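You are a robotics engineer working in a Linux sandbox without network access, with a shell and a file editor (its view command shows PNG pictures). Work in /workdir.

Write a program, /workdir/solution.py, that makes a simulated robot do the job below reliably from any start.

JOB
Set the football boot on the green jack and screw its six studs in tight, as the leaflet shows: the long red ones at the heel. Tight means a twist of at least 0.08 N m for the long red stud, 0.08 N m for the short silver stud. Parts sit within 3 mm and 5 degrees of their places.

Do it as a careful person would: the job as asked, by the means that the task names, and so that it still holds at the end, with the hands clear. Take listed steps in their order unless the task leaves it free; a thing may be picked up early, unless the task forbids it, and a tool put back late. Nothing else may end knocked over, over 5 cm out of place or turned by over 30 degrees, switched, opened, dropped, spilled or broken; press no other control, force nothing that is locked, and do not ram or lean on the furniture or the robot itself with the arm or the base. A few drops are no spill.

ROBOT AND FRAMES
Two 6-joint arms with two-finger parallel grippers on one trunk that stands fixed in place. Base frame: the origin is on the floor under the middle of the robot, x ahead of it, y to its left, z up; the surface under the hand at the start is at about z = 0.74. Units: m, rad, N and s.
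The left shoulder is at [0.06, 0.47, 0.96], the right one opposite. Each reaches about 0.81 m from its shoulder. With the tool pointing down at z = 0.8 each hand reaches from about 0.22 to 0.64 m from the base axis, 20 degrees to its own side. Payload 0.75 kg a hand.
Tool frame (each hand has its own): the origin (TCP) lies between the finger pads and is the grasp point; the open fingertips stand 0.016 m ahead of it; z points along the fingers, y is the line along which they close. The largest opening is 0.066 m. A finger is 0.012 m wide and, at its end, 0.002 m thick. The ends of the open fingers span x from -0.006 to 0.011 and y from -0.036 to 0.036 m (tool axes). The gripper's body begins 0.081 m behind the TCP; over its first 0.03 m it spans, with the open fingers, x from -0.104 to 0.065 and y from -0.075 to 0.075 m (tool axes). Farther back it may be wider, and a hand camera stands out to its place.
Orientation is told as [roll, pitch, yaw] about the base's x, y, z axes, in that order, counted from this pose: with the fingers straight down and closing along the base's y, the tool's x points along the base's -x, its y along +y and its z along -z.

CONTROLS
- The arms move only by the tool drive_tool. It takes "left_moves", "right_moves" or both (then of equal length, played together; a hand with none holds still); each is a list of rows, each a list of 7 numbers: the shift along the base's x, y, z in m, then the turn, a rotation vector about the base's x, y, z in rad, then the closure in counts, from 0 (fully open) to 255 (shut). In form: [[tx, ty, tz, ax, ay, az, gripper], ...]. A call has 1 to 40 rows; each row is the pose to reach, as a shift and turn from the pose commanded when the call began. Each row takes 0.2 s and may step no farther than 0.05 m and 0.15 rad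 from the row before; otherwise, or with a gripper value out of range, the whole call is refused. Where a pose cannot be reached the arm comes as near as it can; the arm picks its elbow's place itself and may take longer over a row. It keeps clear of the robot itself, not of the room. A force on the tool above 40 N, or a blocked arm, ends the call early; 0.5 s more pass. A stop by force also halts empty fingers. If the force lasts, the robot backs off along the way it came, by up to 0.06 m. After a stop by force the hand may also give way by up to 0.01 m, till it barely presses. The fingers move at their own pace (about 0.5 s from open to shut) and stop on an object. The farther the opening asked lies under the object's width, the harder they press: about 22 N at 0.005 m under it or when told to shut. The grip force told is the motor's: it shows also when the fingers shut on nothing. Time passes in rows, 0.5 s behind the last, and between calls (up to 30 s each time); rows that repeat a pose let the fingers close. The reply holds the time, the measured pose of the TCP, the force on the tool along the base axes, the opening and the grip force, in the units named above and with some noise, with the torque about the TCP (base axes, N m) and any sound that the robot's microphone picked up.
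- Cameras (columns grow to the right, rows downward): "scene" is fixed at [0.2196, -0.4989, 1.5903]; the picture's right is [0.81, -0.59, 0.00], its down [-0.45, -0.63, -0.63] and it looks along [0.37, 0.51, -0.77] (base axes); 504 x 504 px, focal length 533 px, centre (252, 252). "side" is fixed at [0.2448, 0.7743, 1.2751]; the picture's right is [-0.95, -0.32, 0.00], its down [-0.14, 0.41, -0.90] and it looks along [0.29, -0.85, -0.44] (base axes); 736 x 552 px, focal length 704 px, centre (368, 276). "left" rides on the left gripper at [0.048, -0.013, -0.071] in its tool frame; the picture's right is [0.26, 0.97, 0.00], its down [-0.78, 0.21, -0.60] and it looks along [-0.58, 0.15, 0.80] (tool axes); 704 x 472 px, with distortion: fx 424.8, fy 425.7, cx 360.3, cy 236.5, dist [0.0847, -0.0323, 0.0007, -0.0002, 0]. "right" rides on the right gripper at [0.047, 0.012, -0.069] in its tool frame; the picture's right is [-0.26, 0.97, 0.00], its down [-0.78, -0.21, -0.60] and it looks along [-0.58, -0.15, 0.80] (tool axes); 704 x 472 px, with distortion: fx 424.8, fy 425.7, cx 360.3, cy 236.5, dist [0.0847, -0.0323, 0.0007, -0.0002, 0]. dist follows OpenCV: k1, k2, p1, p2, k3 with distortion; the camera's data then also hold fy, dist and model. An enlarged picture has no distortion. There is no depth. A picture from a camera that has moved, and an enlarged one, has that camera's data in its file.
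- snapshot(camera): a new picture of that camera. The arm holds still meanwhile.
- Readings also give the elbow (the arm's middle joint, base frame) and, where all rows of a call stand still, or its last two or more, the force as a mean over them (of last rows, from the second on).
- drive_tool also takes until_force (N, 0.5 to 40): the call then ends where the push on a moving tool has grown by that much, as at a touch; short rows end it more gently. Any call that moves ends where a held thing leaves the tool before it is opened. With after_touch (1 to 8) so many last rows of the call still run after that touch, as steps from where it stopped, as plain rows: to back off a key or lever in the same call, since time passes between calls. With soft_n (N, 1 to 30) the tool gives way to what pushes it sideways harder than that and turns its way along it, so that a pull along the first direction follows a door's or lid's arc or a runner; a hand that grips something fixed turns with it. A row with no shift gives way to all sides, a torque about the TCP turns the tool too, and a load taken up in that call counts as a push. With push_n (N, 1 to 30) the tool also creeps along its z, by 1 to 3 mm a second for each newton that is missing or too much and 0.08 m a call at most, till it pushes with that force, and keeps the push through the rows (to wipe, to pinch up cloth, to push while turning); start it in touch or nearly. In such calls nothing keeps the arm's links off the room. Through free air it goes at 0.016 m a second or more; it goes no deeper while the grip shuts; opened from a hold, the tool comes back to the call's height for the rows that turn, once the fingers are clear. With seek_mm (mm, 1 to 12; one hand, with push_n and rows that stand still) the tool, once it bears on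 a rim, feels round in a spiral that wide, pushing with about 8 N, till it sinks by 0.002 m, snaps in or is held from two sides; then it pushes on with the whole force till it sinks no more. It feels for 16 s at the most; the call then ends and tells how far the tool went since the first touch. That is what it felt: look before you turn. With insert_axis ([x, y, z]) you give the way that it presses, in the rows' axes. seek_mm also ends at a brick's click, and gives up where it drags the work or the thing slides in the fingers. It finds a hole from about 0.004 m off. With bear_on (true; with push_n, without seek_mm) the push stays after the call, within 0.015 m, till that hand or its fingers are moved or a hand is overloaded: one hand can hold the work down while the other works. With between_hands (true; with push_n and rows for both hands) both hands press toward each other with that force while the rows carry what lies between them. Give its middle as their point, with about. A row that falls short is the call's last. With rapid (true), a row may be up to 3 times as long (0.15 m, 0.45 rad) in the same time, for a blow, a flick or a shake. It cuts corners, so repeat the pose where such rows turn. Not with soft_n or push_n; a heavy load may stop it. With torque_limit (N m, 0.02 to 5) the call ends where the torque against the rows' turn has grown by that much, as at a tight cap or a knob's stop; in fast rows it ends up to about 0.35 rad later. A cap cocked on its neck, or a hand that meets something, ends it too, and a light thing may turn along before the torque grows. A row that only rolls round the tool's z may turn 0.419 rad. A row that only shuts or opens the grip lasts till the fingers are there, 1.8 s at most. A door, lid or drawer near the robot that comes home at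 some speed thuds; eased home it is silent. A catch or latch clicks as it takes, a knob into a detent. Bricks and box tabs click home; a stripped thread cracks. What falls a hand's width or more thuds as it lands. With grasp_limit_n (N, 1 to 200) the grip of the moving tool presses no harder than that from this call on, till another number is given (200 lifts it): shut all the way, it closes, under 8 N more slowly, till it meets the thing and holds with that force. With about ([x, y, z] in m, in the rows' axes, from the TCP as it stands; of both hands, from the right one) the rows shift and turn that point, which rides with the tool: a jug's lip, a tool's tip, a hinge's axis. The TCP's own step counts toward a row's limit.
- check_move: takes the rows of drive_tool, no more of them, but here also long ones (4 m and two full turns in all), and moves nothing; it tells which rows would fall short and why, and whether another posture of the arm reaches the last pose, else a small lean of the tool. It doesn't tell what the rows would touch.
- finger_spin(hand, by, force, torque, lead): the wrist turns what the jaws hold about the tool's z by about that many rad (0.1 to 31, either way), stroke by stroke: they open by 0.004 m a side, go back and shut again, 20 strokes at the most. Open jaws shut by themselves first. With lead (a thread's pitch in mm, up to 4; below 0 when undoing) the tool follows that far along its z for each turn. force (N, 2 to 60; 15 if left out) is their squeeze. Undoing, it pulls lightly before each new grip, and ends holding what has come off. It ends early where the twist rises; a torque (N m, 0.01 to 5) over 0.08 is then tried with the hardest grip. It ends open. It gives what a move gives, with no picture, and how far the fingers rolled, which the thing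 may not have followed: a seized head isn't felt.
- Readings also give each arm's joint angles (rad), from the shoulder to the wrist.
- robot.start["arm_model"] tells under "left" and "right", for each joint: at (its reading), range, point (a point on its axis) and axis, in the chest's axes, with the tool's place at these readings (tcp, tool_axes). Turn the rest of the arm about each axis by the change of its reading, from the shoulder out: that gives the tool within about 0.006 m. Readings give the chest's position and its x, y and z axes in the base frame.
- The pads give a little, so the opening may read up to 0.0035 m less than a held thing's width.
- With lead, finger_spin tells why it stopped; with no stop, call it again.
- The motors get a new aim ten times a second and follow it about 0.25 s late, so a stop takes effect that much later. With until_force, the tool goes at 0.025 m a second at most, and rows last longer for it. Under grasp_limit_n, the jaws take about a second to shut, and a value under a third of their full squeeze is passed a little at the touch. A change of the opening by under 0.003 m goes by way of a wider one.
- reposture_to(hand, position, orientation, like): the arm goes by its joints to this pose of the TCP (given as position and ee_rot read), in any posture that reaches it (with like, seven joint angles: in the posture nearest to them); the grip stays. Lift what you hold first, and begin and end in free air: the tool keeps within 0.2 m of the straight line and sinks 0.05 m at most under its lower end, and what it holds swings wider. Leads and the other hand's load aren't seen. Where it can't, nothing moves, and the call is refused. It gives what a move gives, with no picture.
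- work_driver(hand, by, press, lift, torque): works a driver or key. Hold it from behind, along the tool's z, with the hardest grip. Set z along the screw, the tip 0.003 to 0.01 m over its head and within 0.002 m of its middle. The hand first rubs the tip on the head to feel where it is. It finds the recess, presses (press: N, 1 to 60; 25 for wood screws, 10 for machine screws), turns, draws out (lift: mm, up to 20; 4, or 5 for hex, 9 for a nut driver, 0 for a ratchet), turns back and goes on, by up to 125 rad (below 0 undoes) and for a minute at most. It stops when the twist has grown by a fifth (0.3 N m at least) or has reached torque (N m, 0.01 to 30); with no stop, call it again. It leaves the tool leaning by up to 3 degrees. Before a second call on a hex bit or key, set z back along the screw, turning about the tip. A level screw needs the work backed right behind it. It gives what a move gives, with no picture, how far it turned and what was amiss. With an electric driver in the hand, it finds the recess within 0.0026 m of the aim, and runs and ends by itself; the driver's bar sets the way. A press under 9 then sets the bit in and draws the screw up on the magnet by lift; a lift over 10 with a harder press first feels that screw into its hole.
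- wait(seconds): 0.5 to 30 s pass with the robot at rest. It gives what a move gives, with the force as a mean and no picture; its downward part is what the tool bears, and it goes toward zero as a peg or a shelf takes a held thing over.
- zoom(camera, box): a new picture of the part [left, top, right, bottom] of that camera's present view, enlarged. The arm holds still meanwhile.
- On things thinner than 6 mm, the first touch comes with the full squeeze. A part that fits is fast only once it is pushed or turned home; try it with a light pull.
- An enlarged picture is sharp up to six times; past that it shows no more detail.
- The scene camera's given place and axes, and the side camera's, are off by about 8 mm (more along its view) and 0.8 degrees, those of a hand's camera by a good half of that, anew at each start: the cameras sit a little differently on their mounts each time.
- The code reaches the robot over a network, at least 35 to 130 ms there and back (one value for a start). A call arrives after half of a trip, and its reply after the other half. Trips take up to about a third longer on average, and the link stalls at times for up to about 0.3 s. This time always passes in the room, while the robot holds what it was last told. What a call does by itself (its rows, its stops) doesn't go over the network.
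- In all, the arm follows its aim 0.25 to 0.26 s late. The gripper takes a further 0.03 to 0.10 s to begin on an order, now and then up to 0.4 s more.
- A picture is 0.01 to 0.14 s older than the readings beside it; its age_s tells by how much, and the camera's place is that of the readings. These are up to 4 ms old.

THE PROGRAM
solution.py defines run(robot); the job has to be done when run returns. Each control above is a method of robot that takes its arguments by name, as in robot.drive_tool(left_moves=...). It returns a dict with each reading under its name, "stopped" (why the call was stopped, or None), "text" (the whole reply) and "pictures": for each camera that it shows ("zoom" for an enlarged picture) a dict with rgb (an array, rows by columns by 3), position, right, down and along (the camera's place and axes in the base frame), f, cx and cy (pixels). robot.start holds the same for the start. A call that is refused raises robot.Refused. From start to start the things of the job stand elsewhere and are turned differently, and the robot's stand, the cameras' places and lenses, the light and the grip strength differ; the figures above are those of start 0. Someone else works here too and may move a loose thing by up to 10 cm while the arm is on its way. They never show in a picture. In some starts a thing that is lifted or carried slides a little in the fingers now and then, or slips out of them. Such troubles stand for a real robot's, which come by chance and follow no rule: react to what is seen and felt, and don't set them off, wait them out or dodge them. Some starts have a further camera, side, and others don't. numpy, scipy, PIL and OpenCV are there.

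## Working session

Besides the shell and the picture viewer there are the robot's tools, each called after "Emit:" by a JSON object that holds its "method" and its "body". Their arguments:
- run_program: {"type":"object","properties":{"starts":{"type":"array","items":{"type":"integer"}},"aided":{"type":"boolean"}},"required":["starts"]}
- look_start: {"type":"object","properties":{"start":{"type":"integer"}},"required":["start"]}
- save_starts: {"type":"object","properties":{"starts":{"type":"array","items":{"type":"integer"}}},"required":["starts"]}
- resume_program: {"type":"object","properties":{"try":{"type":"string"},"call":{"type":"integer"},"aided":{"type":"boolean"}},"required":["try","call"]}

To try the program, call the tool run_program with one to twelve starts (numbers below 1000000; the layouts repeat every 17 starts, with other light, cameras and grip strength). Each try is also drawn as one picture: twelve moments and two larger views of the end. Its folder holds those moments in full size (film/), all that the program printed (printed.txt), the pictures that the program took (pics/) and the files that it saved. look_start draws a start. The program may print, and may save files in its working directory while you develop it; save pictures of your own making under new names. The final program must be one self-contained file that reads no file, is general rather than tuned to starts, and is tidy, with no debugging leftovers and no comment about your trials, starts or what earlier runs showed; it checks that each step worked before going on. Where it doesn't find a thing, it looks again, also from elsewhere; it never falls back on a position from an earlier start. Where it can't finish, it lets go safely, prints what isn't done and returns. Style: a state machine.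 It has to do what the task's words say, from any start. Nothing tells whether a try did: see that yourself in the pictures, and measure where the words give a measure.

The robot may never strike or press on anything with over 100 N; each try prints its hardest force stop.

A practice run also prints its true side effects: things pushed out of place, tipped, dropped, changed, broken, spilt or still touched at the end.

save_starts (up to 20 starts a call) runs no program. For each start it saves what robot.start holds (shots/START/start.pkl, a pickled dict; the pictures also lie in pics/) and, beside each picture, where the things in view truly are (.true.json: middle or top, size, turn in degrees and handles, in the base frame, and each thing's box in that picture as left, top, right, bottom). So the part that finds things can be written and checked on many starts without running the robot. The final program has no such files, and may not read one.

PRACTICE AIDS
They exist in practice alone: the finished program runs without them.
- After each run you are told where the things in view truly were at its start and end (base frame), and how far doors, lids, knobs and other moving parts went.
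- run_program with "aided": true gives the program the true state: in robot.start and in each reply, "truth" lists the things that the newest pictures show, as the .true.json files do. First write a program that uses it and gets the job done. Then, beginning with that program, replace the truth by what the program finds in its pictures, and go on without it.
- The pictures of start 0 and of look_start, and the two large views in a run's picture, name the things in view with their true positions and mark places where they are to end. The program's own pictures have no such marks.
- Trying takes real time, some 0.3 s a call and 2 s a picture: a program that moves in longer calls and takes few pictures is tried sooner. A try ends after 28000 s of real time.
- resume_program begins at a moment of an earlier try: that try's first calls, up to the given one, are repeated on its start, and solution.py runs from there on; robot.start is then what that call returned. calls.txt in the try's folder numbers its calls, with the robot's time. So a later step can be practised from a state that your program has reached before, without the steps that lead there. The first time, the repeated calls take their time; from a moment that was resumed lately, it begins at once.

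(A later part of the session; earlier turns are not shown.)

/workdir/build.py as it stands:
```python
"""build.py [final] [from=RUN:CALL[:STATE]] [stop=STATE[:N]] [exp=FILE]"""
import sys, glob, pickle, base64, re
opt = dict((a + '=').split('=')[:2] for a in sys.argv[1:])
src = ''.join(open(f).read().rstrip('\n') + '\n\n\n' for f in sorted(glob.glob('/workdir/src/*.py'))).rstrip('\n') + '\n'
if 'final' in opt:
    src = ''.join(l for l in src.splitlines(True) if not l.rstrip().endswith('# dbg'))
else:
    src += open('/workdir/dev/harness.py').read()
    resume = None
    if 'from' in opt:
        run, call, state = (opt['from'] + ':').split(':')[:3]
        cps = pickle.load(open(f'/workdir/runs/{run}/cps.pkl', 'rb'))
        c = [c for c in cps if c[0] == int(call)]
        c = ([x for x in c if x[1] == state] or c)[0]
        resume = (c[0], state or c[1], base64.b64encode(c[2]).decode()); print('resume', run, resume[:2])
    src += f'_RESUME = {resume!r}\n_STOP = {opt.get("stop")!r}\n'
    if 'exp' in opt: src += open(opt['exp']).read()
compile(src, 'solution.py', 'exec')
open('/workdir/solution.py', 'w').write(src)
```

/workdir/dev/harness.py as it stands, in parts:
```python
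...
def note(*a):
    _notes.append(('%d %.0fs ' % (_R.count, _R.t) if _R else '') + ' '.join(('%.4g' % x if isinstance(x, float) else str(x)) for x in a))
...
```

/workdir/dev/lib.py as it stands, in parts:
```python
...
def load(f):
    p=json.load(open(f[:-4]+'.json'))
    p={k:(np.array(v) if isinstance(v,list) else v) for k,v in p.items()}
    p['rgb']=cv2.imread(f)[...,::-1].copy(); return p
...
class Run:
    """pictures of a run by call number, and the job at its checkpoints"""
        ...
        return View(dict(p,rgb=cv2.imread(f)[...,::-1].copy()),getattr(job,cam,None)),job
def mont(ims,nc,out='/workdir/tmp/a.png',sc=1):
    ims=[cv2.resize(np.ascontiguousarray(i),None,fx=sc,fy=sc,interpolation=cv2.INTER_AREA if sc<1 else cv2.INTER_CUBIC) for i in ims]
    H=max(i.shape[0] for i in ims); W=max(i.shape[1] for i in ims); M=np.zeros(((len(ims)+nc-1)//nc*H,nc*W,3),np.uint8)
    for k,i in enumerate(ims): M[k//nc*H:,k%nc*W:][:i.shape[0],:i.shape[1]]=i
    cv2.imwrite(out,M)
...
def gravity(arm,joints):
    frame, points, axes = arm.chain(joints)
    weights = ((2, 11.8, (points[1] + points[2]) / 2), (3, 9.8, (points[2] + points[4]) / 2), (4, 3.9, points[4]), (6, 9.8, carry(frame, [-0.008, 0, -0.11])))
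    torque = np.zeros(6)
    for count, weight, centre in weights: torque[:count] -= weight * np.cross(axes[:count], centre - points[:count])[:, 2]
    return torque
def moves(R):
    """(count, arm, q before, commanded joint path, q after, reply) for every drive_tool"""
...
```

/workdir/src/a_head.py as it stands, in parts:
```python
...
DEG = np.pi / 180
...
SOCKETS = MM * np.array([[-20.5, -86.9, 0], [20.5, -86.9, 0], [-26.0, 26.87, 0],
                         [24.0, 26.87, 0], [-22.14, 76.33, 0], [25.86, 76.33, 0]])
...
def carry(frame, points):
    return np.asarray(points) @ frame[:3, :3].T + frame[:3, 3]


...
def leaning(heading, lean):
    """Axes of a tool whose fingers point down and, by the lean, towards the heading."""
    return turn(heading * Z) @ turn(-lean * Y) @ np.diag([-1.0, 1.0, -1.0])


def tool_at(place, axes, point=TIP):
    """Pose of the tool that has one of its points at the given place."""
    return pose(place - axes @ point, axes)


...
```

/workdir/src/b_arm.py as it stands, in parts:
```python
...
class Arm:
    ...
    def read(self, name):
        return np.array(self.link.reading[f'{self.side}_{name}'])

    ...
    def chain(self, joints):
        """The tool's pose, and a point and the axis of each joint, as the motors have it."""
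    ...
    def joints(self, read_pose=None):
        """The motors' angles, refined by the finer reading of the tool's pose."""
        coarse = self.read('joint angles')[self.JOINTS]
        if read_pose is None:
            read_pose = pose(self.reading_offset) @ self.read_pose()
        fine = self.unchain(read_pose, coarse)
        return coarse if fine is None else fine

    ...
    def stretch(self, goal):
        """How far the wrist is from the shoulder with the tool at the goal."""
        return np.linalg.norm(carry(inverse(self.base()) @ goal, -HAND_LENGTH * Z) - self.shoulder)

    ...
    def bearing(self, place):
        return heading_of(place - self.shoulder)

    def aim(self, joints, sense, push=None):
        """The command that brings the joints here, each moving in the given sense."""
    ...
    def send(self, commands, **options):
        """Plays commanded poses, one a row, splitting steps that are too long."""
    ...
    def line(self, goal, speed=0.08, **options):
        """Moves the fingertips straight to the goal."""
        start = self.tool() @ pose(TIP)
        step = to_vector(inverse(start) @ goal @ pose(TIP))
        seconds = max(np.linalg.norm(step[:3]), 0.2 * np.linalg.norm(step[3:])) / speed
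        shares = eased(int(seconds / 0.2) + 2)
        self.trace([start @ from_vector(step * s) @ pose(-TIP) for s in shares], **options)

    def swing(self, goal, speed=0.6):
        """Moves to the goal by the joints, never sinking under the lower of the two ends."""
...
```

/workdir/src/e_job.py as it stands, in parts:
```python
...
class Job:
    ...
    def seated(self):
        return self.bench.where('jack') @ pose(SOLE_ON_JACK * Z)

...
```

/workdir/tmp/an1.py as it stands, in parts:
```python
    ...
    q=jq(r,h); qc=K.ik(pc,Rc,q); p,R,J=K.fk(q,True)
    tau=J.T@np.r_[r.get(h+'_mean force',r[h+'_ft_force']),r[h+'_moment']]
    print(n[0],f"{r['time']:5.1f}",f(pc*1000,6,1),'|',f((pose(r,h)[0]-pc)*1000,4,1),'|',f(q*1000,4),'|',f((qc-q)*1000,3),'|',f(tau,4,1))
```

```bash
cd /workdir && for R in $(ls -t runs | head -2); do echo $R; sed -n '/reach_for_boot/,$p' runs/$R/notes.txt | grep -v "held boot" | cut -c1-190; done
```

```text
013_start2
31 50s ===== reach_for_boot
31 50s sideways 20
33 56s sight boot left 8 surprise 1.2 misfit 0.38 [-0.4   0.06  0.13 -0.18  1.51  1.09]
35 58s sight boot left 8 surprise 2.4 misfit 0.56 [-0.25  0.52  0.09  1.69  0.24 -0.39]
38 63s miss [-0.01 -0.81  0.62]
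38 63s ===== grip_boot
39 64s gripped tip [455.16 184.67 846.11] F [ 1.2 -0.7  0.3] M [ 0.07  0.05 -0.11] gap 0.0624 30.5 cmd-q [  0.99 -16.8   -7.71   1.88   1.11   6.35]
41 69s ===== carry_boot
44 77s jack right 71 71 surprise 2.4 [-0.23 -1.19  0.5  -0.43 -0.07 -0.34]
44 77s ===== align_boot
45 77s boot in jack [ -2.13   2.78 221.91  37.57  68.43  41.17] hole-pin [-6.32  6.81 42.84] tip in boot [ -6.   -12.46 -22.43]
45 77s  tip [570.34 -12.23 938.74] F [-10.4   7.8  -3.9] M [ 0.08  0.17 -0.11] gap 0.0613 26.9 cmd-q [  4.24 -19.59 -24.3    4.03 -11.03   4.92]
52 87s boot in jack [ -2.58  -3.07 198.11  52.88   6.39   4.4 ] hole-pin [-2.93  2.75 17.72] tip in boot [ -5.81 -12.55 -22.66]
52 87s  tip [569.69  -6.91 914.11] F [ 3.  -2.3 -7.3] M [-0.06 -0.03  0.03] gap 0.0613 26.9 cmd-q [  0.39 -45.04 -19.27  12.48  -2.98   3.82]
59 97s boot in jack [ -1.56  -4.66 186.08  67.13   9.23  -0.03] hole-pin [-2.58  2.77  4.61] tip in boot [ -5.78 -12.6  -22.68]
59 97s  tip [568.77  -5.63 901.91] F [ 6.5 -5.  -6.4] M [ 0.24  0.07 -0.14] gap 0.0613 26.2 cmd-q [  0.27 -43.85 -20.72   9.83  -4.32   9.81]
66 105s boot in jack [ -2.63  -6.49 186.45  84.26   6.13   2.37] hole-pin [-3.13  2.89  3.72] tip in boot [ -5.65 -12.53 -22.56]
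66 105s  tip [569.62  -4.26 902.21] F [11.4 -7.5 -5.8] M [ 0.2   0.15 -0.16] gap 0.0613 26.2 cmd-q [  1.51 -43.87 -17.69   7.27  -4.2    8.26]
73 114s boot in jack [ -1.81  -7.39 181.06  17.92   3.96  28.85] hole-pin [ 0.1  -5.41  3.4 ] tip in boot [ -5.88 -12.19 -23.25]
73 114s  tip [568.66  -2.02 896.88] F [ 3.7 -2.7 -8.1] M [ 0.09  0.17 -0.12] gap 0.061 26.6 cmd-q [  1.07 -52.5  -17.08  12.28  -7.05   4.56]
80 123s boot in jack [ -1.38  -1.32 182.26  31.33   6.33   1.73] hole-pin [-1.93  2.1   3.54] tip in boot [ -5.87 -12.02 -22.88]
80 123s  tip [568.58  -8.71 898.31] F [-7.9  4.8 -7.5] M [-0.03 -0.17  0.11] gap 0.061 25.8 cmd-q [ -0.21 -41.47 -19.92  16.01  -6.36   2.51]
81 123s ===== lower_boot
83 125s boot in jack [ -4.19   0.06 182.71  47.44  18.89  12.03] hole-pin [-5.3   5.26  2.75] tip in boot [ -5.93 -12.35 -23.07]
83 125s  tip [571.62 -10.09 898.46] F [-4.1  3.4 -3.6] M [ 0.19  0.01 -0.09] gap 0.061 26.3 cmd-q [  0.13 -19.99 -17.91  14.47   1.04   0.85]
84 125s [('football', [0.566, -0.022, 0.867], -179.0, 3, [0.807, 0.927]), ('carrying', [0.445, 0.175, 0.787], 165.0, 0, [0.74, 0.834])]
86 128s boot in jack [ -2.98   0.25 178.47  23.08  23.2   11.73] hole-pin [-4.56  2.76  0.42] tip in boot [ -5.85 -12.11 -22.93]
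86 128s  tip [570.42  -9.95 894.66] F [ 4.2 -3.4 -1.2] M [ 0.27  0.08 -0.16] gap 0.061 26.3 cmd-q [  0.79 -18.91 -18.1    6.24   3.7   10.14]
87 128s [('football', [0.565, -0.021, 0.863], -179.0, 2, [0.806, 0.92]), ('carrying', [0.445, 0.175, 0.787], 165.0, 0, [0.74, 0.834])]
89 130s boot in jack [ -2.85   1.39 176.77   6.41  15.43  24.84] hole-pin [-2.49  2.09  0.05] tip in boot [ -5.95 -12.21 -23.02]
89 130s  tip [570.06 -10.53 893.03] F [-8.1  4.9 -3.2] M [-0.03 -0.1   0.09] gap 0.061 26.4 cmd-q [  1.35 -19.26  -8.26  13.26  -5.34  -1.15]
90 130s [('football', [0.565, -0.021, 0.861], -179.0, 1, [0.806, 0.916]), ('carrying', [0.445, 0.175, 0.787], 165.0, 0, [0.74, 0.834])]
92 133s boot in jack [ -5.39   2.33 176.49  -1.52  27.48  29.38] hole-pin [-5.94  2.16  0.42] tip in boot [ -5.93 -12.04 -23.01]
92 133s  tip [572.79 -11.43 892.92] F [-2.4  2.7 -0.7] M [ 0.12  0.17 -0.1 ] gap 0.061 26.1 cmd-q [ -0.47 -21.86   2.1    7.8  -12.37   2.72]
93 133s [('football', [0.568, -0.021, 0.861], -178.0, 2, [0.805, 0.916]), ('carrying', [0.445, 0.175, 0.787], 165.0, 0, [0.74, 0.834])]
95 136s boot in jack [ -5.96   3.74 175.3  -15.07  43.98  32.92] hole-pin [-7.95  2.09  0.39] tip in boot [ -5.97 -12.3  -22.66]
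95 136s  tip [573.7  -12.27 892.36] F [ 4.4 -2.6  3.4] M [ 0.64  0.14 -0.2 ] gap 0.061 25.7 cmd-q [  3.28 -15.89  -0.85   2.85  -3.39   8.74]
96 136s [('football', [0.569, -0.022, 0.86], -178.0, 3, [0.802, 0.917]), ('carrying', [0.445, 0.175, 0.787], 165.0, 0, [0.74, 0.834])]
98 139s boot in jack [ -4.54   4.17 174.97 -17.04  48.39  24.95] hole-pin [-7.66  2.3   0.26] tip in boot [ -5.74 -12.04 -22.83]
98 139s  tip [572.25 -12.95 891.91] F [-5.   3.4  2.5] M [ 0.34 -0.17  0.06] gap 0.061 26.2 cmd-q [  1.87 -12.02   4.91   8.52  -5.93  17.93]
99 139s [('football', [0.568, -0.022, 0.86], -179.0, 3, [0.802, 0.918]), ('carrying', [0.445, 0.175, 0.787], 165.0, 0, [0.74, 0.834])]
101 143s boot in jack [ -8.57   3.76 176.26  -3.77  52.05  42.65] hole-pin [-10.67   3.31   0.43] tip in boot [ -5.9  -12.31 -22.59]
101 143s  tip [576.3  -12.47 893.31] F [-8.3  4.4  4.9] M [ 0.33 -0.05  0.17] gap 0.061 25.9 cmd-q [-0.83 -7.7   8.04  6.15 -4.76  5.75]
102 143s [('football', [0.572, -0.022, 0.861], -178.0, 3, [0.804, 0.917]), ('carrying', [0.445, 0.175, 0.787], 165.0, 0, [0.74, 0.834])]
105 146s boot in jack [ -4.78   6.79 173.39 -37.27  62.66  13.86] hole-pin [-10.27   2.78   0.51] tip in boot [ -7.53 -12.13 -19.66]
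105 146s  tip [574.52 -15.19 893.97] F [ 9.5 -6.8  0.7] M [ 0.2   0.08 -0.18] gap 0.0659 0 cmd-q [ -5.45 -24.82  -8.33   3.29   1.69   9.94]
107 149s boot in jack [  -3.3    11.83  166.55 -114.34  -19.71  -70.66] hole-pin [-7.5   0.18  0.39] tip in boot [ 10.08 -31.07  30.03]
107 149s  tip [557.15  -5.05 939.39] F [10.5 -6.4 -2.7] M [-0.12 -0.1   0.14] gap 0.0659 0.1 cmd-q [  1.82 -40.46  -6.71  -1.79   7.85  11.36]
108 149s [('football', [0.563, -0.025, 0.852], 176.0, 7, [0.783, 0.92]), ('carrying', [0.445, 0.175, 0.787], 165.0, 0, [0.74, 0.834])]
108 149s ===== done
013_start0
31 51s ===== reach_for_boot
31 51s sideways 14
33 55s sight boot left 8 surprise 1.0 misfit 0.19 [ 0.29  0.22  0.    0.15 -0.69 -0.38]
35 57s sight boot left 8 surprise 1.9 misfit 0.67 [ 0.28  0.03  0.15  1.12  0.42 -0.26]
42 69s miss [1.64 0.48 1.78]
42 69s ===== grip_boot
43 70s gripped tip [555.21 291.27 848.03] F [0.8 0.5 0. ] M [ 0.07  0.01 -0.06] gap 0.0611 22.1 cmd-q [  0.07 -18.56 -10.2   -3.26   0.91   6.64]
45 75s ===== carry_boot
48 83s jack right 73 74 surprise 2.1 [ 0.01 -1.54  0.37 -2.57  0.5   1.29]
48 83s ===== align_boot
49 83s boot in jack [  1.15   3.29 222.06  18.2   83.52  60.39] hole-pin [-3.02  5.14 44.55] tip in boot [ -4.77 -11.07 -20.43]
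49 83s  tip [553.94  -9.93 940.89] F [-12.4   9.   -8.3] M [-0.11 -0.1   0.09] gap 0.0598 19 cmd-q [  0.14 -16.67 -25.12   9.97  -5.92  -2.59]
56 94s boot in jack [  0.08  -0.41 192.35  30.34  -0.58   1.7 ] hole-pin [ 0.28  2.9  13.71] tip in boot [ -5.19 -10.73 -20.19]
56 94s  tip [554.32  -7.1  910.86] F [ 8.9 -5.9 -7. ] M [ 0.18  0.03 -0.06] gap 0.0598 19.3 cmd-q [ -1.47 -45.74 -29.57   9.25   0.25  10.4 ]
63 104s boot in jack [ -2.01  -1.19 177.19  14.46   0.66  15.87] hole-pin [-0.79  0.39 -0.19] tip in boot [ -5.29 -10.76 -20.32]
63 104s  tip [556.34  -5.89 895.74] F [ 6.4 -3.4 -8.6] M [-0.02 -0.11  0.06] gap 0.0598 19 cmd-q [ -1.34 -51.47 -26.63  15.13   6.     0.69]
64 104s ===== lower_boot
66 105s boot in jack [ -2.67   2.75 173.66 -32.03  14.83  30.8 ] hole-pin [-1.67 -0.65  0.14] tip in boot [ -5.1  -10.23 -20.61]
66 105s  tip [556.96  -9.33 892.49] F [ 5.1 -4.1 -2.7] M [ 0.34  0.   -0.09] gap 0.0598 19.2 cmd-q [ -2.24 -23.78 -21.49   7.89   0.15   7.98]
67 105s [('football', [0.565, -0.021, 0.858], -178.0, 2, [0.8, 0.917]), ('carrying', [0.568, 0.277, 0.787], -147.0, 0, [0.74, 0.834])]
69 108s boot in jack [ -5.44   2.1  176.2  -45.25  21.76  37.7 ] hole-pin [-4.56 -2.68  3.82] tip in boot [ -4.56 -10.15 -20.38]
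69 108s  tip [559.24  -8.49 895.41] F [-14.1   9.   -5.6] M [-0.05 -0.1   0.08] gap 0.0598 18.8 cmd-q [ -3.69 -21.8  -16.65  14.25  -3.72  -1.21]
70 108s [('football', [0.567, -0.02, 0.861], -178.0, 3, [0.801, 0.921]), ('carrying', [0.568, 0.277, 0.787], -147.0, 0, [0.74, 0.834])]
72 110s boot in jack [ -4.1    4.79 172.69 -43.8   35.03  26.51] hole-pin [-5.57  0.12  0.22] tip in boot [ -5.03 -10.07 -20.88]
72 110s  tip [558.77 -11.3  891.46] F [12.2 -8.4  2.2] M [ 0.22  0.07 -0.24] gap 0.0598 18.1 cmd-q [ -5.49 -22.9   -5.43   6.51  -1.48   7.03]
73 110s [('football', [0.567, -0.022, 0.858], -179.0, 3, [0.797, 0.918]), ('carrying', [0.568, 0.277, 0.787], -147.0, 0, [0.74, 0.834])]
75 113s boot in jack [  1.2    8.55 169.59 -80.19  50.48  10.09] hole-pin [-3.2   0.14  0.43] tip in boot [ -4.67 -10.72 -21.68]
75 113s  tip [553.62 -13.7  888.11] F [-7.  3. -1.] M [ 0.06 -0.1   0.04] gap 0.0589 21.5 cmd-q [-11.62 -17.36 -12.33  -2.46   0.22  19.23]
76 113s [('football', [0.563, -0.024, 0.854], -180.0, 6, [0.789, 0.92]), ('carrying', [0.568, 0.277, 0.787], -147.0, 0, [0.74, 0.834])]
78 116s boot in jack [  0.42   8.82 169.58 -76.61  55.37  16.77] hole-pin [-3.93  0.76  0.11] tip in boot [ -4.52 -10.79 -21.51]
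78 116s  tip [554.27 -13.96 888.26] F [-2.5  0.7  2.3] M [ 0.24  0.01 -0.01] gap 0.0589 21.6 cmd-q [-11.62  -9.06 -17.62  -4.41   5.82  15.65]
79 116s [('football', [0.563, -0.024, 0.855], -179.0, 5, [0.79, 0.92]), ('carrying', [0.568, 0.277, 0.787], -147.0, 0, [0.74, 0.834])]
81 120s boot in jack [  0.69   9.62 169.79 -72.72  55.57  19.72] hole-pin [-3.44  1.95 -0.03] tip in boot [ -4.42 -10.74 -21.63]
81 120s  tip [553.87 -14.86 888.29] F [ 8.4 -6.8  6.1] M [ 0.94  0.29 -0.11] gap 0.0589 21.3 cmd-q [-13.06  -1.98 -22.49  -5.22   7.23  10.56]
82 120s [('football', [0.563, -0.025, 0.855], -179.0, 5, [0.79, 0.92]), ('carrying', [0.568, 0.277, 0.787], -147.0, 0, [0.74, 0.834])]
84 124s boot in jack [  0.62  10.37 170.44 -68.57  57.31  15.63] hole-pin [-4.06  3.13  0.26] tip in boot [ -4.63 -11.   -22.14]
84 124s  tip [554.27 -15.42 888.42] F [-13.7   8.9   2.2] M [0.47 0.26 0.07] gap 0.0589 21.5 cmd-q [-12.6   -1.66 -23.13  -3.9   -2.27  -1.34]
85 124s [('football', [0.564, -0.026, 0.855], -179.0, 5, [0.791, 0.92]), ('carrying', [0.568, 0.277, 0.787], -147.0, 0, [0.74, 0.834])]
88 127s boot in jack [   4.42   14.15  166.51 -112.98   86.97    8.09] hole-pin [-3.82  2.48  0.63] tip in boot [ -5.44 -10.92 -17.95]
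88 127s  tip [551.61 -18.88 889.45] F [ 4.9 -3.9  0.8] M [ 0.09  0.14 -0.11] gap 0.066 0 cmd-q [ -7.36 -27.74  -0.1    7.97  -5.28  -4.97]
90 130s boot in jack [   4.44   14.16  166.48 -111.48   89.27    7.79] hole-pin [-4.07  2.64  0.48] tip in boot [  2.44 -26.35  29.55]
90 130s  tip [539.46  -8.95 937.46] F [ 14.1 -10.    0.1] M [-0.13 -0.06  0.06] gap 0.066 0 cmd-q [ -4.5  -38.05  -9.52   0.41  11.12   5.06]
91 130s [('football', [0.561, -0.028, 0.852], -180.0, 8, [0.781, 0.922]), ('carrying', [0.568, 0.277, 0.787], -147.0, 0, [0.74, 0.834])]
91 130s ===== done
```

```bash
cd /workdir && cat > tmp/t1.py <<'EOF'
exec(open('/workdir/dev/lib.py').read())
np.set_printoptions(precision=1,formatter={'float':lambda x:'%6.1f'%x})
name,lo,hi=sys.argv[1],int(sys.argv[2]),int(sys.argv[3]); ref=None
for c,a,q0,qc,q,r in moves(Run(name)):
    if lo<=c<=hi:
        if ref is None: ref=q; print(q,gravity(a,q))
        print(c,len(qc)-1,'c[-2]',(qc[-2]-ref)[:5]*1000,'c[-1]',(qc[-1]-ref)[:3]*1000,'q',(q-ref)[:5]*1000,'coarse',(np.array(r[a.side+'_joint angles'])[a.JOINTS]-ref)[:3]*1000)
EOF
python tmp/t1.py 013_start2 53 79;python tmp/t1.py 013_start0 37 42; python - <<'EOF'
import pickle
l=pickle.load(open('/workdir/runs/013_start2/log.pkl','rb')); print(l[55][2]['text'][:100], l[55][2]['text'][-300:])
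EOF
```

```text
[   0.6    0.9    0.8    0.6    0.9   -1.4] [   0.0   14.1    6.0   -0.5    0.4   -0.0]
53 7 c[-2] [  -2.5  -63.4   -9.6   14.8   -5.9] c[-1] [  -2.5  -63.4   -9.6] q [   0.0    0.0    0.0    0.0    0.0] coarse [   1.7   -1.0   -0.9]
54 4 c[-2] [   2.7  -60.8  -10.7    8.3    2.5] c[-1] [   0.3  -46.3  -17.1] q [  -0.6    1.0    3.1    2.3    3.6] coarse [   1.7   -1.0    6.1]
55 4 c[-2] [   3.6  -62.6  -17.1    7.3    3.8] c[-1] [   0.3  -46.3  -17.1] q [   0.0    0.3   -1.5   -6.1   12.0] coarse [   1.7   -1.0    3.1]
56 4 c[-2] [   4.4  -64.3  -10.7    6.2    5.2] c[-1] [   0.3  -46.3  -17.1] q [   0.8   -0.5    1.9   -0.8    7.8] coarse [   2.7   -3.0    6.1]
57 4 c[-2] [  -2.0  -66.0   -9.6    5.2    6.5] c[-1] [   0.3  -46.3  -17.1] q [   0.4   -0.7    1.5    2.8    2.5] coarse [   1.7   -3.0    6.1]
58 4 c[-2] [   0.3  -67.7   -8.4    4.1    7.9] c[-1] [   0.3  -46.3  -17.1] q [   0.1   -2.5    3.6    1.4    3.0] coarse [   1.7   -5.0    6.1]
60 4 c[-2] [  -6.4  -70.8   13.2   35.6  -19.7] c[-1] [  -6.4  -70.8   13.2] q [  -3.7   -3.9   14.6   11.8   -8.9] coarse [  -2.3   -5.0   17.1]
61 4 c[-2] [  -3.6  -68.2   12.1   32.1  -11.4] c[-1] [  -3.6  -53.7    5.7] q [  -4.0   -5.2   21.0   19.2   -7.3] coarse [  -2.3   -6.0   22.1]
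62 4 c[-2] [  -1.2  -69.9   13.2   29.2  -10.0] c[-1] [  -3.6  -53.7    5.7] q [  -3.6   -5.8   20.9   18.3   -3.8] coarse [  -2.3   -6.0   22.1]
63 4 c[-2] [  -3.6  -71.6   14.3   28.1   -8.7] c[-1] [  -3.6  -53.7    5.7] q [  -3.3   -6.9   22.7   19.2   -6.7] coarse [  -2.3   -8.0   24.1]
64 4 c[-2] [  -6.0  -73.3   15.5   27.1   -7.3] c[-1] [  -3.6  -53.7    5.7] q [  -5.5   -7.7   26.8   21.0  -10.5] coarse [  -4.3   -8.0   27.1]
65 4 c[-2] [  -1.2  -75.0   -0.7   26.0   -6.0] c[-1] [  -3.6  -53.7    5.7] q [  -5.1   -9.8   23.4   24.9  -11.0] coarse [  -4.3  -10.0   22.1]
67 4 c[-2] [ -10.8  -84.0   41.9   61.3  -36.7] c[-1] [ -10.8  -84.0   41.9] q [  -9.3  -10.4   51.4   51.0  -35.1] coarse [  -7.3  -12.0   52.1]
68 4 c[-2] [  -5.6  -81.4   40.8   54.8  -28.3] c[-1] [  -8.0  -67.0   34.4] q [  -8.6  -11.1   54.4   47.7  -30.2] coarse [  -7.3  -12.0   55.1]
69 4 c[-2] [  -4.8  -83.1   34.4   53.8  -27.0] c[-1] [  -8.0  -67.0   34.4] q [  -8.6  -11.9   53.2   50.0  -26.3] coarse [  -7.3  -13.0   55.1]
70 4 c[-2] [  -4.0  -84.8   40.8   52.7  -25.6] c[-1] [  -8.0  -67.0   34.4] q [  -6.5  -13.9   54.2   42.3  -21.2] coarse [  -5.3  -13.0   54.1]
71 4 c[-2] [ -10.4  -86.5   41.9   51.7  -24.3] c[-1] [  -8.0  -67.0   34.4] q [  -8.7  -13.7   52.2   46.0  -27.5] coarse [  -7.3  -15.0   54.1]
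72 4 c[-2] [  -5.6  -88.2   43.0   50.6  -22.9] c[-1] [  -8.0  -67.0   34.4] q [  -9.1  -14.5   51.5   45.5  -25.1] coarse [  -7.3  -15.0   52.1]
74 4 c[-2] [  -3.3   -9.9  -32.3   70.6    2.9] c[-1] [  -3.3   -9.9  -32.3] q [  -7.2   15.1  -20.7   50.2   13.7] coarse [  -5.3   13.0  -17.9]
75 4 c[-2] [  -3.7  -27.0  -18.4   64.2   -1.6] c[-1] [  -6.1  -27.0  -24.8] q [  -6.5   13.1   -8.7   51.3    6.1] coarse [  -5.3   13.0   -8.9]
76 4 c[-2] [  -2.9  -12.5  -17.3   63.1    2.2] c[-1] [  -6.1  -27.0  -24.8] q [  -6.8   14.4  -11.4   55.6   10.3] coarse [  -5.3   13.0   -8.9]
77 4 c[-2] [  -2.0  -10.7  -16.2   62.1    3.6] c[-1] [  -6.1  -27.0  -24.8] q [  -5.4   14.8   -4.1   51.3    3.8] coarse [  -4.3   13.0   -0.9]
78 4 c[-2] [  -8.5  -27.0  -24.8   61.0    4.9] c[-1] [  -6.1  -27.0  -24.8] q [  -6.2   14.6   -5.1   52.6    2.4] coarse [  -5.3   13.0   -1.9]
79 4 c[-2] [  -6.1  -27.0  -18.4   60.0    6.3] c[-1] [  -6.1  -27.0  -24.8] q [  -5.9   14.5   -4.9   51.1    4.8] coarse [  -5.3   13.0   -0.9]
[   0.2    0.4    1.9    1.1    0.3   -1.8] [   0.0    9.9    4.7   -0.2    0.1   -0.0]
37 6 c[-2] [  -1.0   -1.1  -19.3   12.1    2.5] c[-1] [  -1.0   -1.1  -19.3] q [   0.0    0.0    0.0    0.0    0.0] coarse [  -1.9    2.2   -4.1]
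38 4 c[-2] [  -6.2   -3.0  -18.1   18.5   10.8] c[-1] [  -3.8  -14.0  -11.8] q [  -0.8    1.4   -0.6   17.5    5.4] coarse [  -1.9    3.2   -4.1]
39 4 c[-2] [  -7.1   -1.7  -19.3   15.6   12.2] c[-1] [  -3.8  -14.0  -11.8] q [  -1.1    1.4   -0.7   20.7    5.8] coarse [  -1.9    3.2   -4.1]
40 4 c[-2] [  -7.9   -0.5  -20.4   12.6   13.5] c[-1] [  -3.8  -14.0  -11.8] q [  -2.3    1.9   -3.3   12.8    8.1] coarse [  -3.9    5.2   -8.1]
41 4 c[-2] [  -8.7    0.8  -11.8   18.5    3.2] c[-1] [  -3.8  -14.0  -11.8] q [  -4.6    1.8   -1.5   -0.3    2.2] coarse [  -5.9    5.2   -8.1]
42 4 c[-2] [  -1.5    2.1  -18.1   19.6   10.8] c[-1] [  -3.8  -14.0  -11.8] q [  -2.0    5.0   -4.2   -5.7   10.4] coarse [  -3.9    7.2   -9.1]
time: 92.5
left_position: [0.5682, 0.0099, 0.9155]
left_ee_rot: [0.372, -0.717, -1.855]
left_ft_forc right_grasp_force: 0.1
right_joint angles: [0.768, 0.267, 0.0, 1.234, -0.005, 1.607, 0.106]
right_elbow: [0.158, -0.3751, 1.2339]
left joints allow a turn about the tool's z of: [1.571, -4.363]
chest position: [0.0001, 0.0, 0.96]
chest axes: [[1.0, 0.0, -0.0001], [0.0, 1.0, 0.0], [0.0001, 0.0, 1.0]]
```

```bash
cd /workdir && cat > tmp/t1.py <<'EOF'
exec(open('/workdir/dev/lib.py').read())
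np.set_printoptions(precision=1,formatter={'float':lambda x:'%6.1f'%x})
name,lo,hi=sys.argv[1],int(sys.argv[2]),int(sys.argv[3]); ref=None
for c,a,q0,qc,q,r in moves(Run(name)):
    if lo<=c<=hi:
        co=np.array(r[a.side+'_joint angles'])[a.JOINTS]
        if ref is None: ref=q; r2=co; print(q,gravity(a,q))
        print(c,len(qc)-1,'%.1f'%r['time'],'c',(qc[-2]-ref)*1000,'q',(q-ref)*1000,'co',np.round((co-r2)*1000).astype(int))
EOF
python tmp/t1.py 013_start2 53 72
```

```text
[   0.6    0.9    0.8    0.6    0.9   -1.4] [   0.0   14.1    6.0   -0.5    0.4   -0.0]
53 7 89.6 c [  -2.5  -63.4   -9.6   14.8   -5.9    3.9] q [   0.0    0.0    0.0    0.0    0.0    0.0] co [0 0 0 0 0 0]
54 4 91.0 c [   2.7  -60.8  -10.7    8.3    2.5   12.2] q [  -0.6    1.0    3.1    2.3    3.6   -1.0] co [ 0  0  7  1  2 -2]
55 4 92.5 c [   3.6  -62.6  -17.1    7.3    3.8   13.6] q [   0.0    0.3   -1.5   -6.1   12.0    9.2] co [ 0  0  4 -6  9  7]
56 4 93.9 c [   4.4  -64.3  -10.7    6.2    5.2    8.4] q [   0.8   -0.5    1.9   -0.8    7.8    6.7] co [ 1 -2  7  0  3  5]
57 4 95.3 c [  -2.0  -66.0   -9.6    5.2    6.5    8.4] q [   0.4   -0.7    1.5    2.8    2.5    2.7] co [ 0 -2  7  3 -2  2]
58 4 96.7 c [   0.3  -67.7   -8.4    4.1    7.9   12.2] q [   0.1   -2.5    3.6    1.4    3.0   -1.4] co [ 0 -4  7  1  0 -4]
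60 4 98.4 c [  -6.4  -70.8   13.2   35.6  -19.7  -15.3] q [  -3.7   -3.9   14.6   11.8   -8.9   -6.2] co [ -4  -4  18  12 -12  -7]
61 4 99.8 c [  -3.6  -68.2   12.1   32.1  -11.4  -14.6] q [  -4.0   -5.2   21.0   19.2   -7.3  -14.8] co [ -4  -5  23  19 -11 -16]
62 4 101.2 c [  -1.2  -69.9   13.2   29.2  -10.0   -6.9] q [  -3.6   -5.8   20.9   18.3   -3.8  -11.6] co [ -4  -5  23  19  -5 -12]
63 4 102.6 c [  -3.6  -71.6   14.3   28.1   -8.7  -10.8] q [  -3.3   -6.9   22.7   19.2   -6.7  -12.0] co [ -4  -7  25  20  -9 -14]
64 4 104.0 c [  -6.0  -73.3   15.5   27.1   -7.3  -10.8] q [  -5.5   -7.7   26.8   21.0  -10.5  -15.4] co [ -6  -7  28  20 -12 -16]
65 4 105.4 c [  -1.2  -75.0   -0.7   26.0   -6.0   -6.9] q [  -5.1   -9.8   23.4   24.9  -11.0  -19.0] co [ -6  -9  23  24 -11 -19]
67 4 107.1 c [ -10.8  -84.0   41.9   61.3  -36.7  -38.9] q [  -9.3  -10.4   51.4   51.0  -35.1  -44.9] co [ -9 -11  53  50 -37 -45]
68 4 108.7 c [  -5.6  -81.4   40.8   54.8  -28.3  -30.6] q [  -8.6  -11.1   54.4   47.7  -30.2  -41.0] co [ -9 -11  56  48 -32 -42]
69 4 110.2 c [  -4.8  -83.1   34.4   53.8  -27.0  -29.2] q [  -8.6  -11.9   53.2   50.0  -26.3  -39.0] co [ -9 -12  56  50 -30 -40]
70 4 111.6 c [  -4.0  -84.8   40.8   52.7  -25.6  -27.9] q [  -6.5  -13.9   54.2   42.3  -21.2  -31.9] co [ -7 -12  55  41 -25 -31]
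71 4 113.1 c [ -10.4  -86.5   41.9   51.7  -24.3  -38.2] q [  -8.7  -13.7   52.2   46.0  -27.5  -39.7] co [ -9 -14  55  45 -28 -42]
72 4 114.5 c [  -5.6  -88.2   43.0   50.6  -22.9  -30.6] q [  -9.1  -14.5   51.5   45.5  -25.1  -39.0] co [ -9 -14  53  43 -26 -38]
```

```bash
cd /workdir && cat > tmp/x1.py <<'EOF'
def experiment(job):
    a,b=job.left,job.bench
    p=carry(job.seated(),SOCKETS[0])+0.02*Z
    goal=tool_at(p,leaning(a.bearing(p)-25*DEG,45*DEG)); note(a.stretch(goal))
    a.swing(goal); q=a.joints(); c0=a.joints(a.aim(q,0)); note(q)
    def go(d,n=1): a.send([a.chain(c0+np.array(d)/1000)[0]]*n)
    E=np.eye(6)
    for k in range(10): go(0*E[0])
    note('tiny')
    for k in range(10): go(0.05*(k%2)*E[0],3)
    for j,step,n in ((4,1.5,10),(2,2,10),(1,3,12),(0,1,8)):
        note('joint',j)
        for k in [*range(1,n+1),*range(n-1,-n-1,-1),0]: go(k*step*E[j])
EOF
python build.py from=013_start2:31:reach_for_boot exp=tmp/x1.py
```

```text
resume 013_start2 (31, 'reach_for_boot')
```

Emit:
{"method": "resume_program", "body": {"try": "013_start2", "call": 31}}

```text
start 2: the program ran to its end; ended at 173 s after 145 calls; force stops 0; side effects: none; picture: runs/014_start2/film.png
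truly, at the start (base frame, m): football boot middle [0.444, 0.176, 0.816], turned 165.0 degrees; long red stud middle [0.5, -0.333, 0.767], turned -65.0 degrees; long red stud middle [0.503, -0.221, 0.767], turned -65.0 degrees; short silver stud middle [0.458, -0.242, 0.764], turned -65.0 degrees; short silver stud middle [0.479, -0.288, 0.764], turned -65.0 degrees; short silver stud middle [0.524, -0.267, 0.764], turned -65.0 degrees; short silver stud middle [0.545, -0.312, 0.764], turned -65.0 degrees; stud block middle [0.501, -0.277, 0.75], turned -65.0 degrees; carrying board middle [0.445, 0.176, 0.787], turned 165.0 degrees
truly, at the end (base frame, m): football boot middle [0.444, 0.176, 0.816], turned 165.0 degrees; long red stud middle [0.5, -0.333, 0.767], turned -65.0 degrees; long red stud middle [0.503, -0.221, 0.767], turned -65.0 degrees; short silver stud middle [0.458, -0.242, 0.764], turned -65.0 degrees; short silver stud middle [0.479, -0.288, 0.764], turned -65.0 degrees; short silver stud middle [0.524, -0.267, 0.764], turned -65.0 degrees; short silver stud middle [0.545, -0.312, 0.764], turned -65.0 degrees; carrying board middle [0.445, 0.176, 0.787], turned 165.0 degrees; leaflet middle [0.832, -0.04, 0.873], turned -83.0 degrees; stud block middle [0.501, -0.277, 0.75], turned -65.0 degrees
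```

```bash
cd /workdir && R=$(ls -t runs | head -1); echo $R; cat runs/$R/notes.txt; cat > dev/plotq.py <<'EOF'
exec(open('/workdir/dev/lib.py').read())
name,lo,hi=sys.argv[1],int(sys.argv[2]),int(sys.argv[3]); D=[]
for c,a,q0,qc,q,r in moves(Run(name)):
    if lo<=c<=hi and a.side==(sys.argv+['left'])[4]:
        f,P,A=a.chain(q); tau=np.cross(A,f[:3,3]-P)@r[a.side+'_ft_force']+A@r[a.side+'_moment']
        D.append((c,qc[-1],q,np.array(r[a.side+'_joint angles'])[a.JOINTS],tau))
n=np.array([d[0] for d in D]); C,Q,K,T=[np.array([d[i] for d in D]) for i in (1,2,3,4)]
W,H=1500,210; im=np.full((6*H,W,3),255,np.uint8)
for j in range(6):
    S=[(C[:,j]-Q[0,j])*1000,(Q[:,j]-Q[0,j])*1000,(K[:,j]-np.mean(K[:,j]-Q[:,j])-Q[0,j])*1000,-T[:,j]*(1000/80 if j<3 else 25)]
    lo_,hi_=min(s.min() for s in S)-1,max(s.max() for s in S)+1; y=lambda v:((j+1)*H-6-(v-lo_)/(hi_-lo_)*(H-12)); x=40+(n-n[0])/(n[-1]-n[0])*(W-50)
    for g in np.arange(np.ceil(lo_/10)*10,hi_,10*max(1,int((hi_-lo_)/100))): cv2.line(im,(40,int(y(g))),(W,int(y(g))),(225,225,225)); cv2.putText(im,'%d'%g,(2,int(y(g))+4),0,0.4,(0,0,0))
    for s,col in zip(S,((255,0,0),(0,0,255),(0,150,0),(170,170,170))): cv2.polylines(im,[np.c_[x,y(s)].astype(np.int32)],False,col,1,cv2.LINE_AA)
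    cv2.line(im,(0,j*H),(W,j*H),(0,0,0)); cv2.putText(im,'J%d'%(j+1),(50,j*H+16),0,0.5,(0,0,0))
for k,xx in zip(n,x):
    if k%10==0: cv2.putText(im,str(k),(int(xx),6*H-2),0,0.4,(0,0,0))
cv2.imwrite('/workdir/tmp/a.png',im)
EOF
python dev/plotq.py $R 33 999
```

```text
014_start2
31 50s ===== run
31 50s 0.5426
32 54s [ 0.51  0.71  1.11  0.65  0.75 -0.94]
42 62s tiny
52 74s joint 4
83 99s joint 2
114 124s joint 1
151 153s joint 0
```

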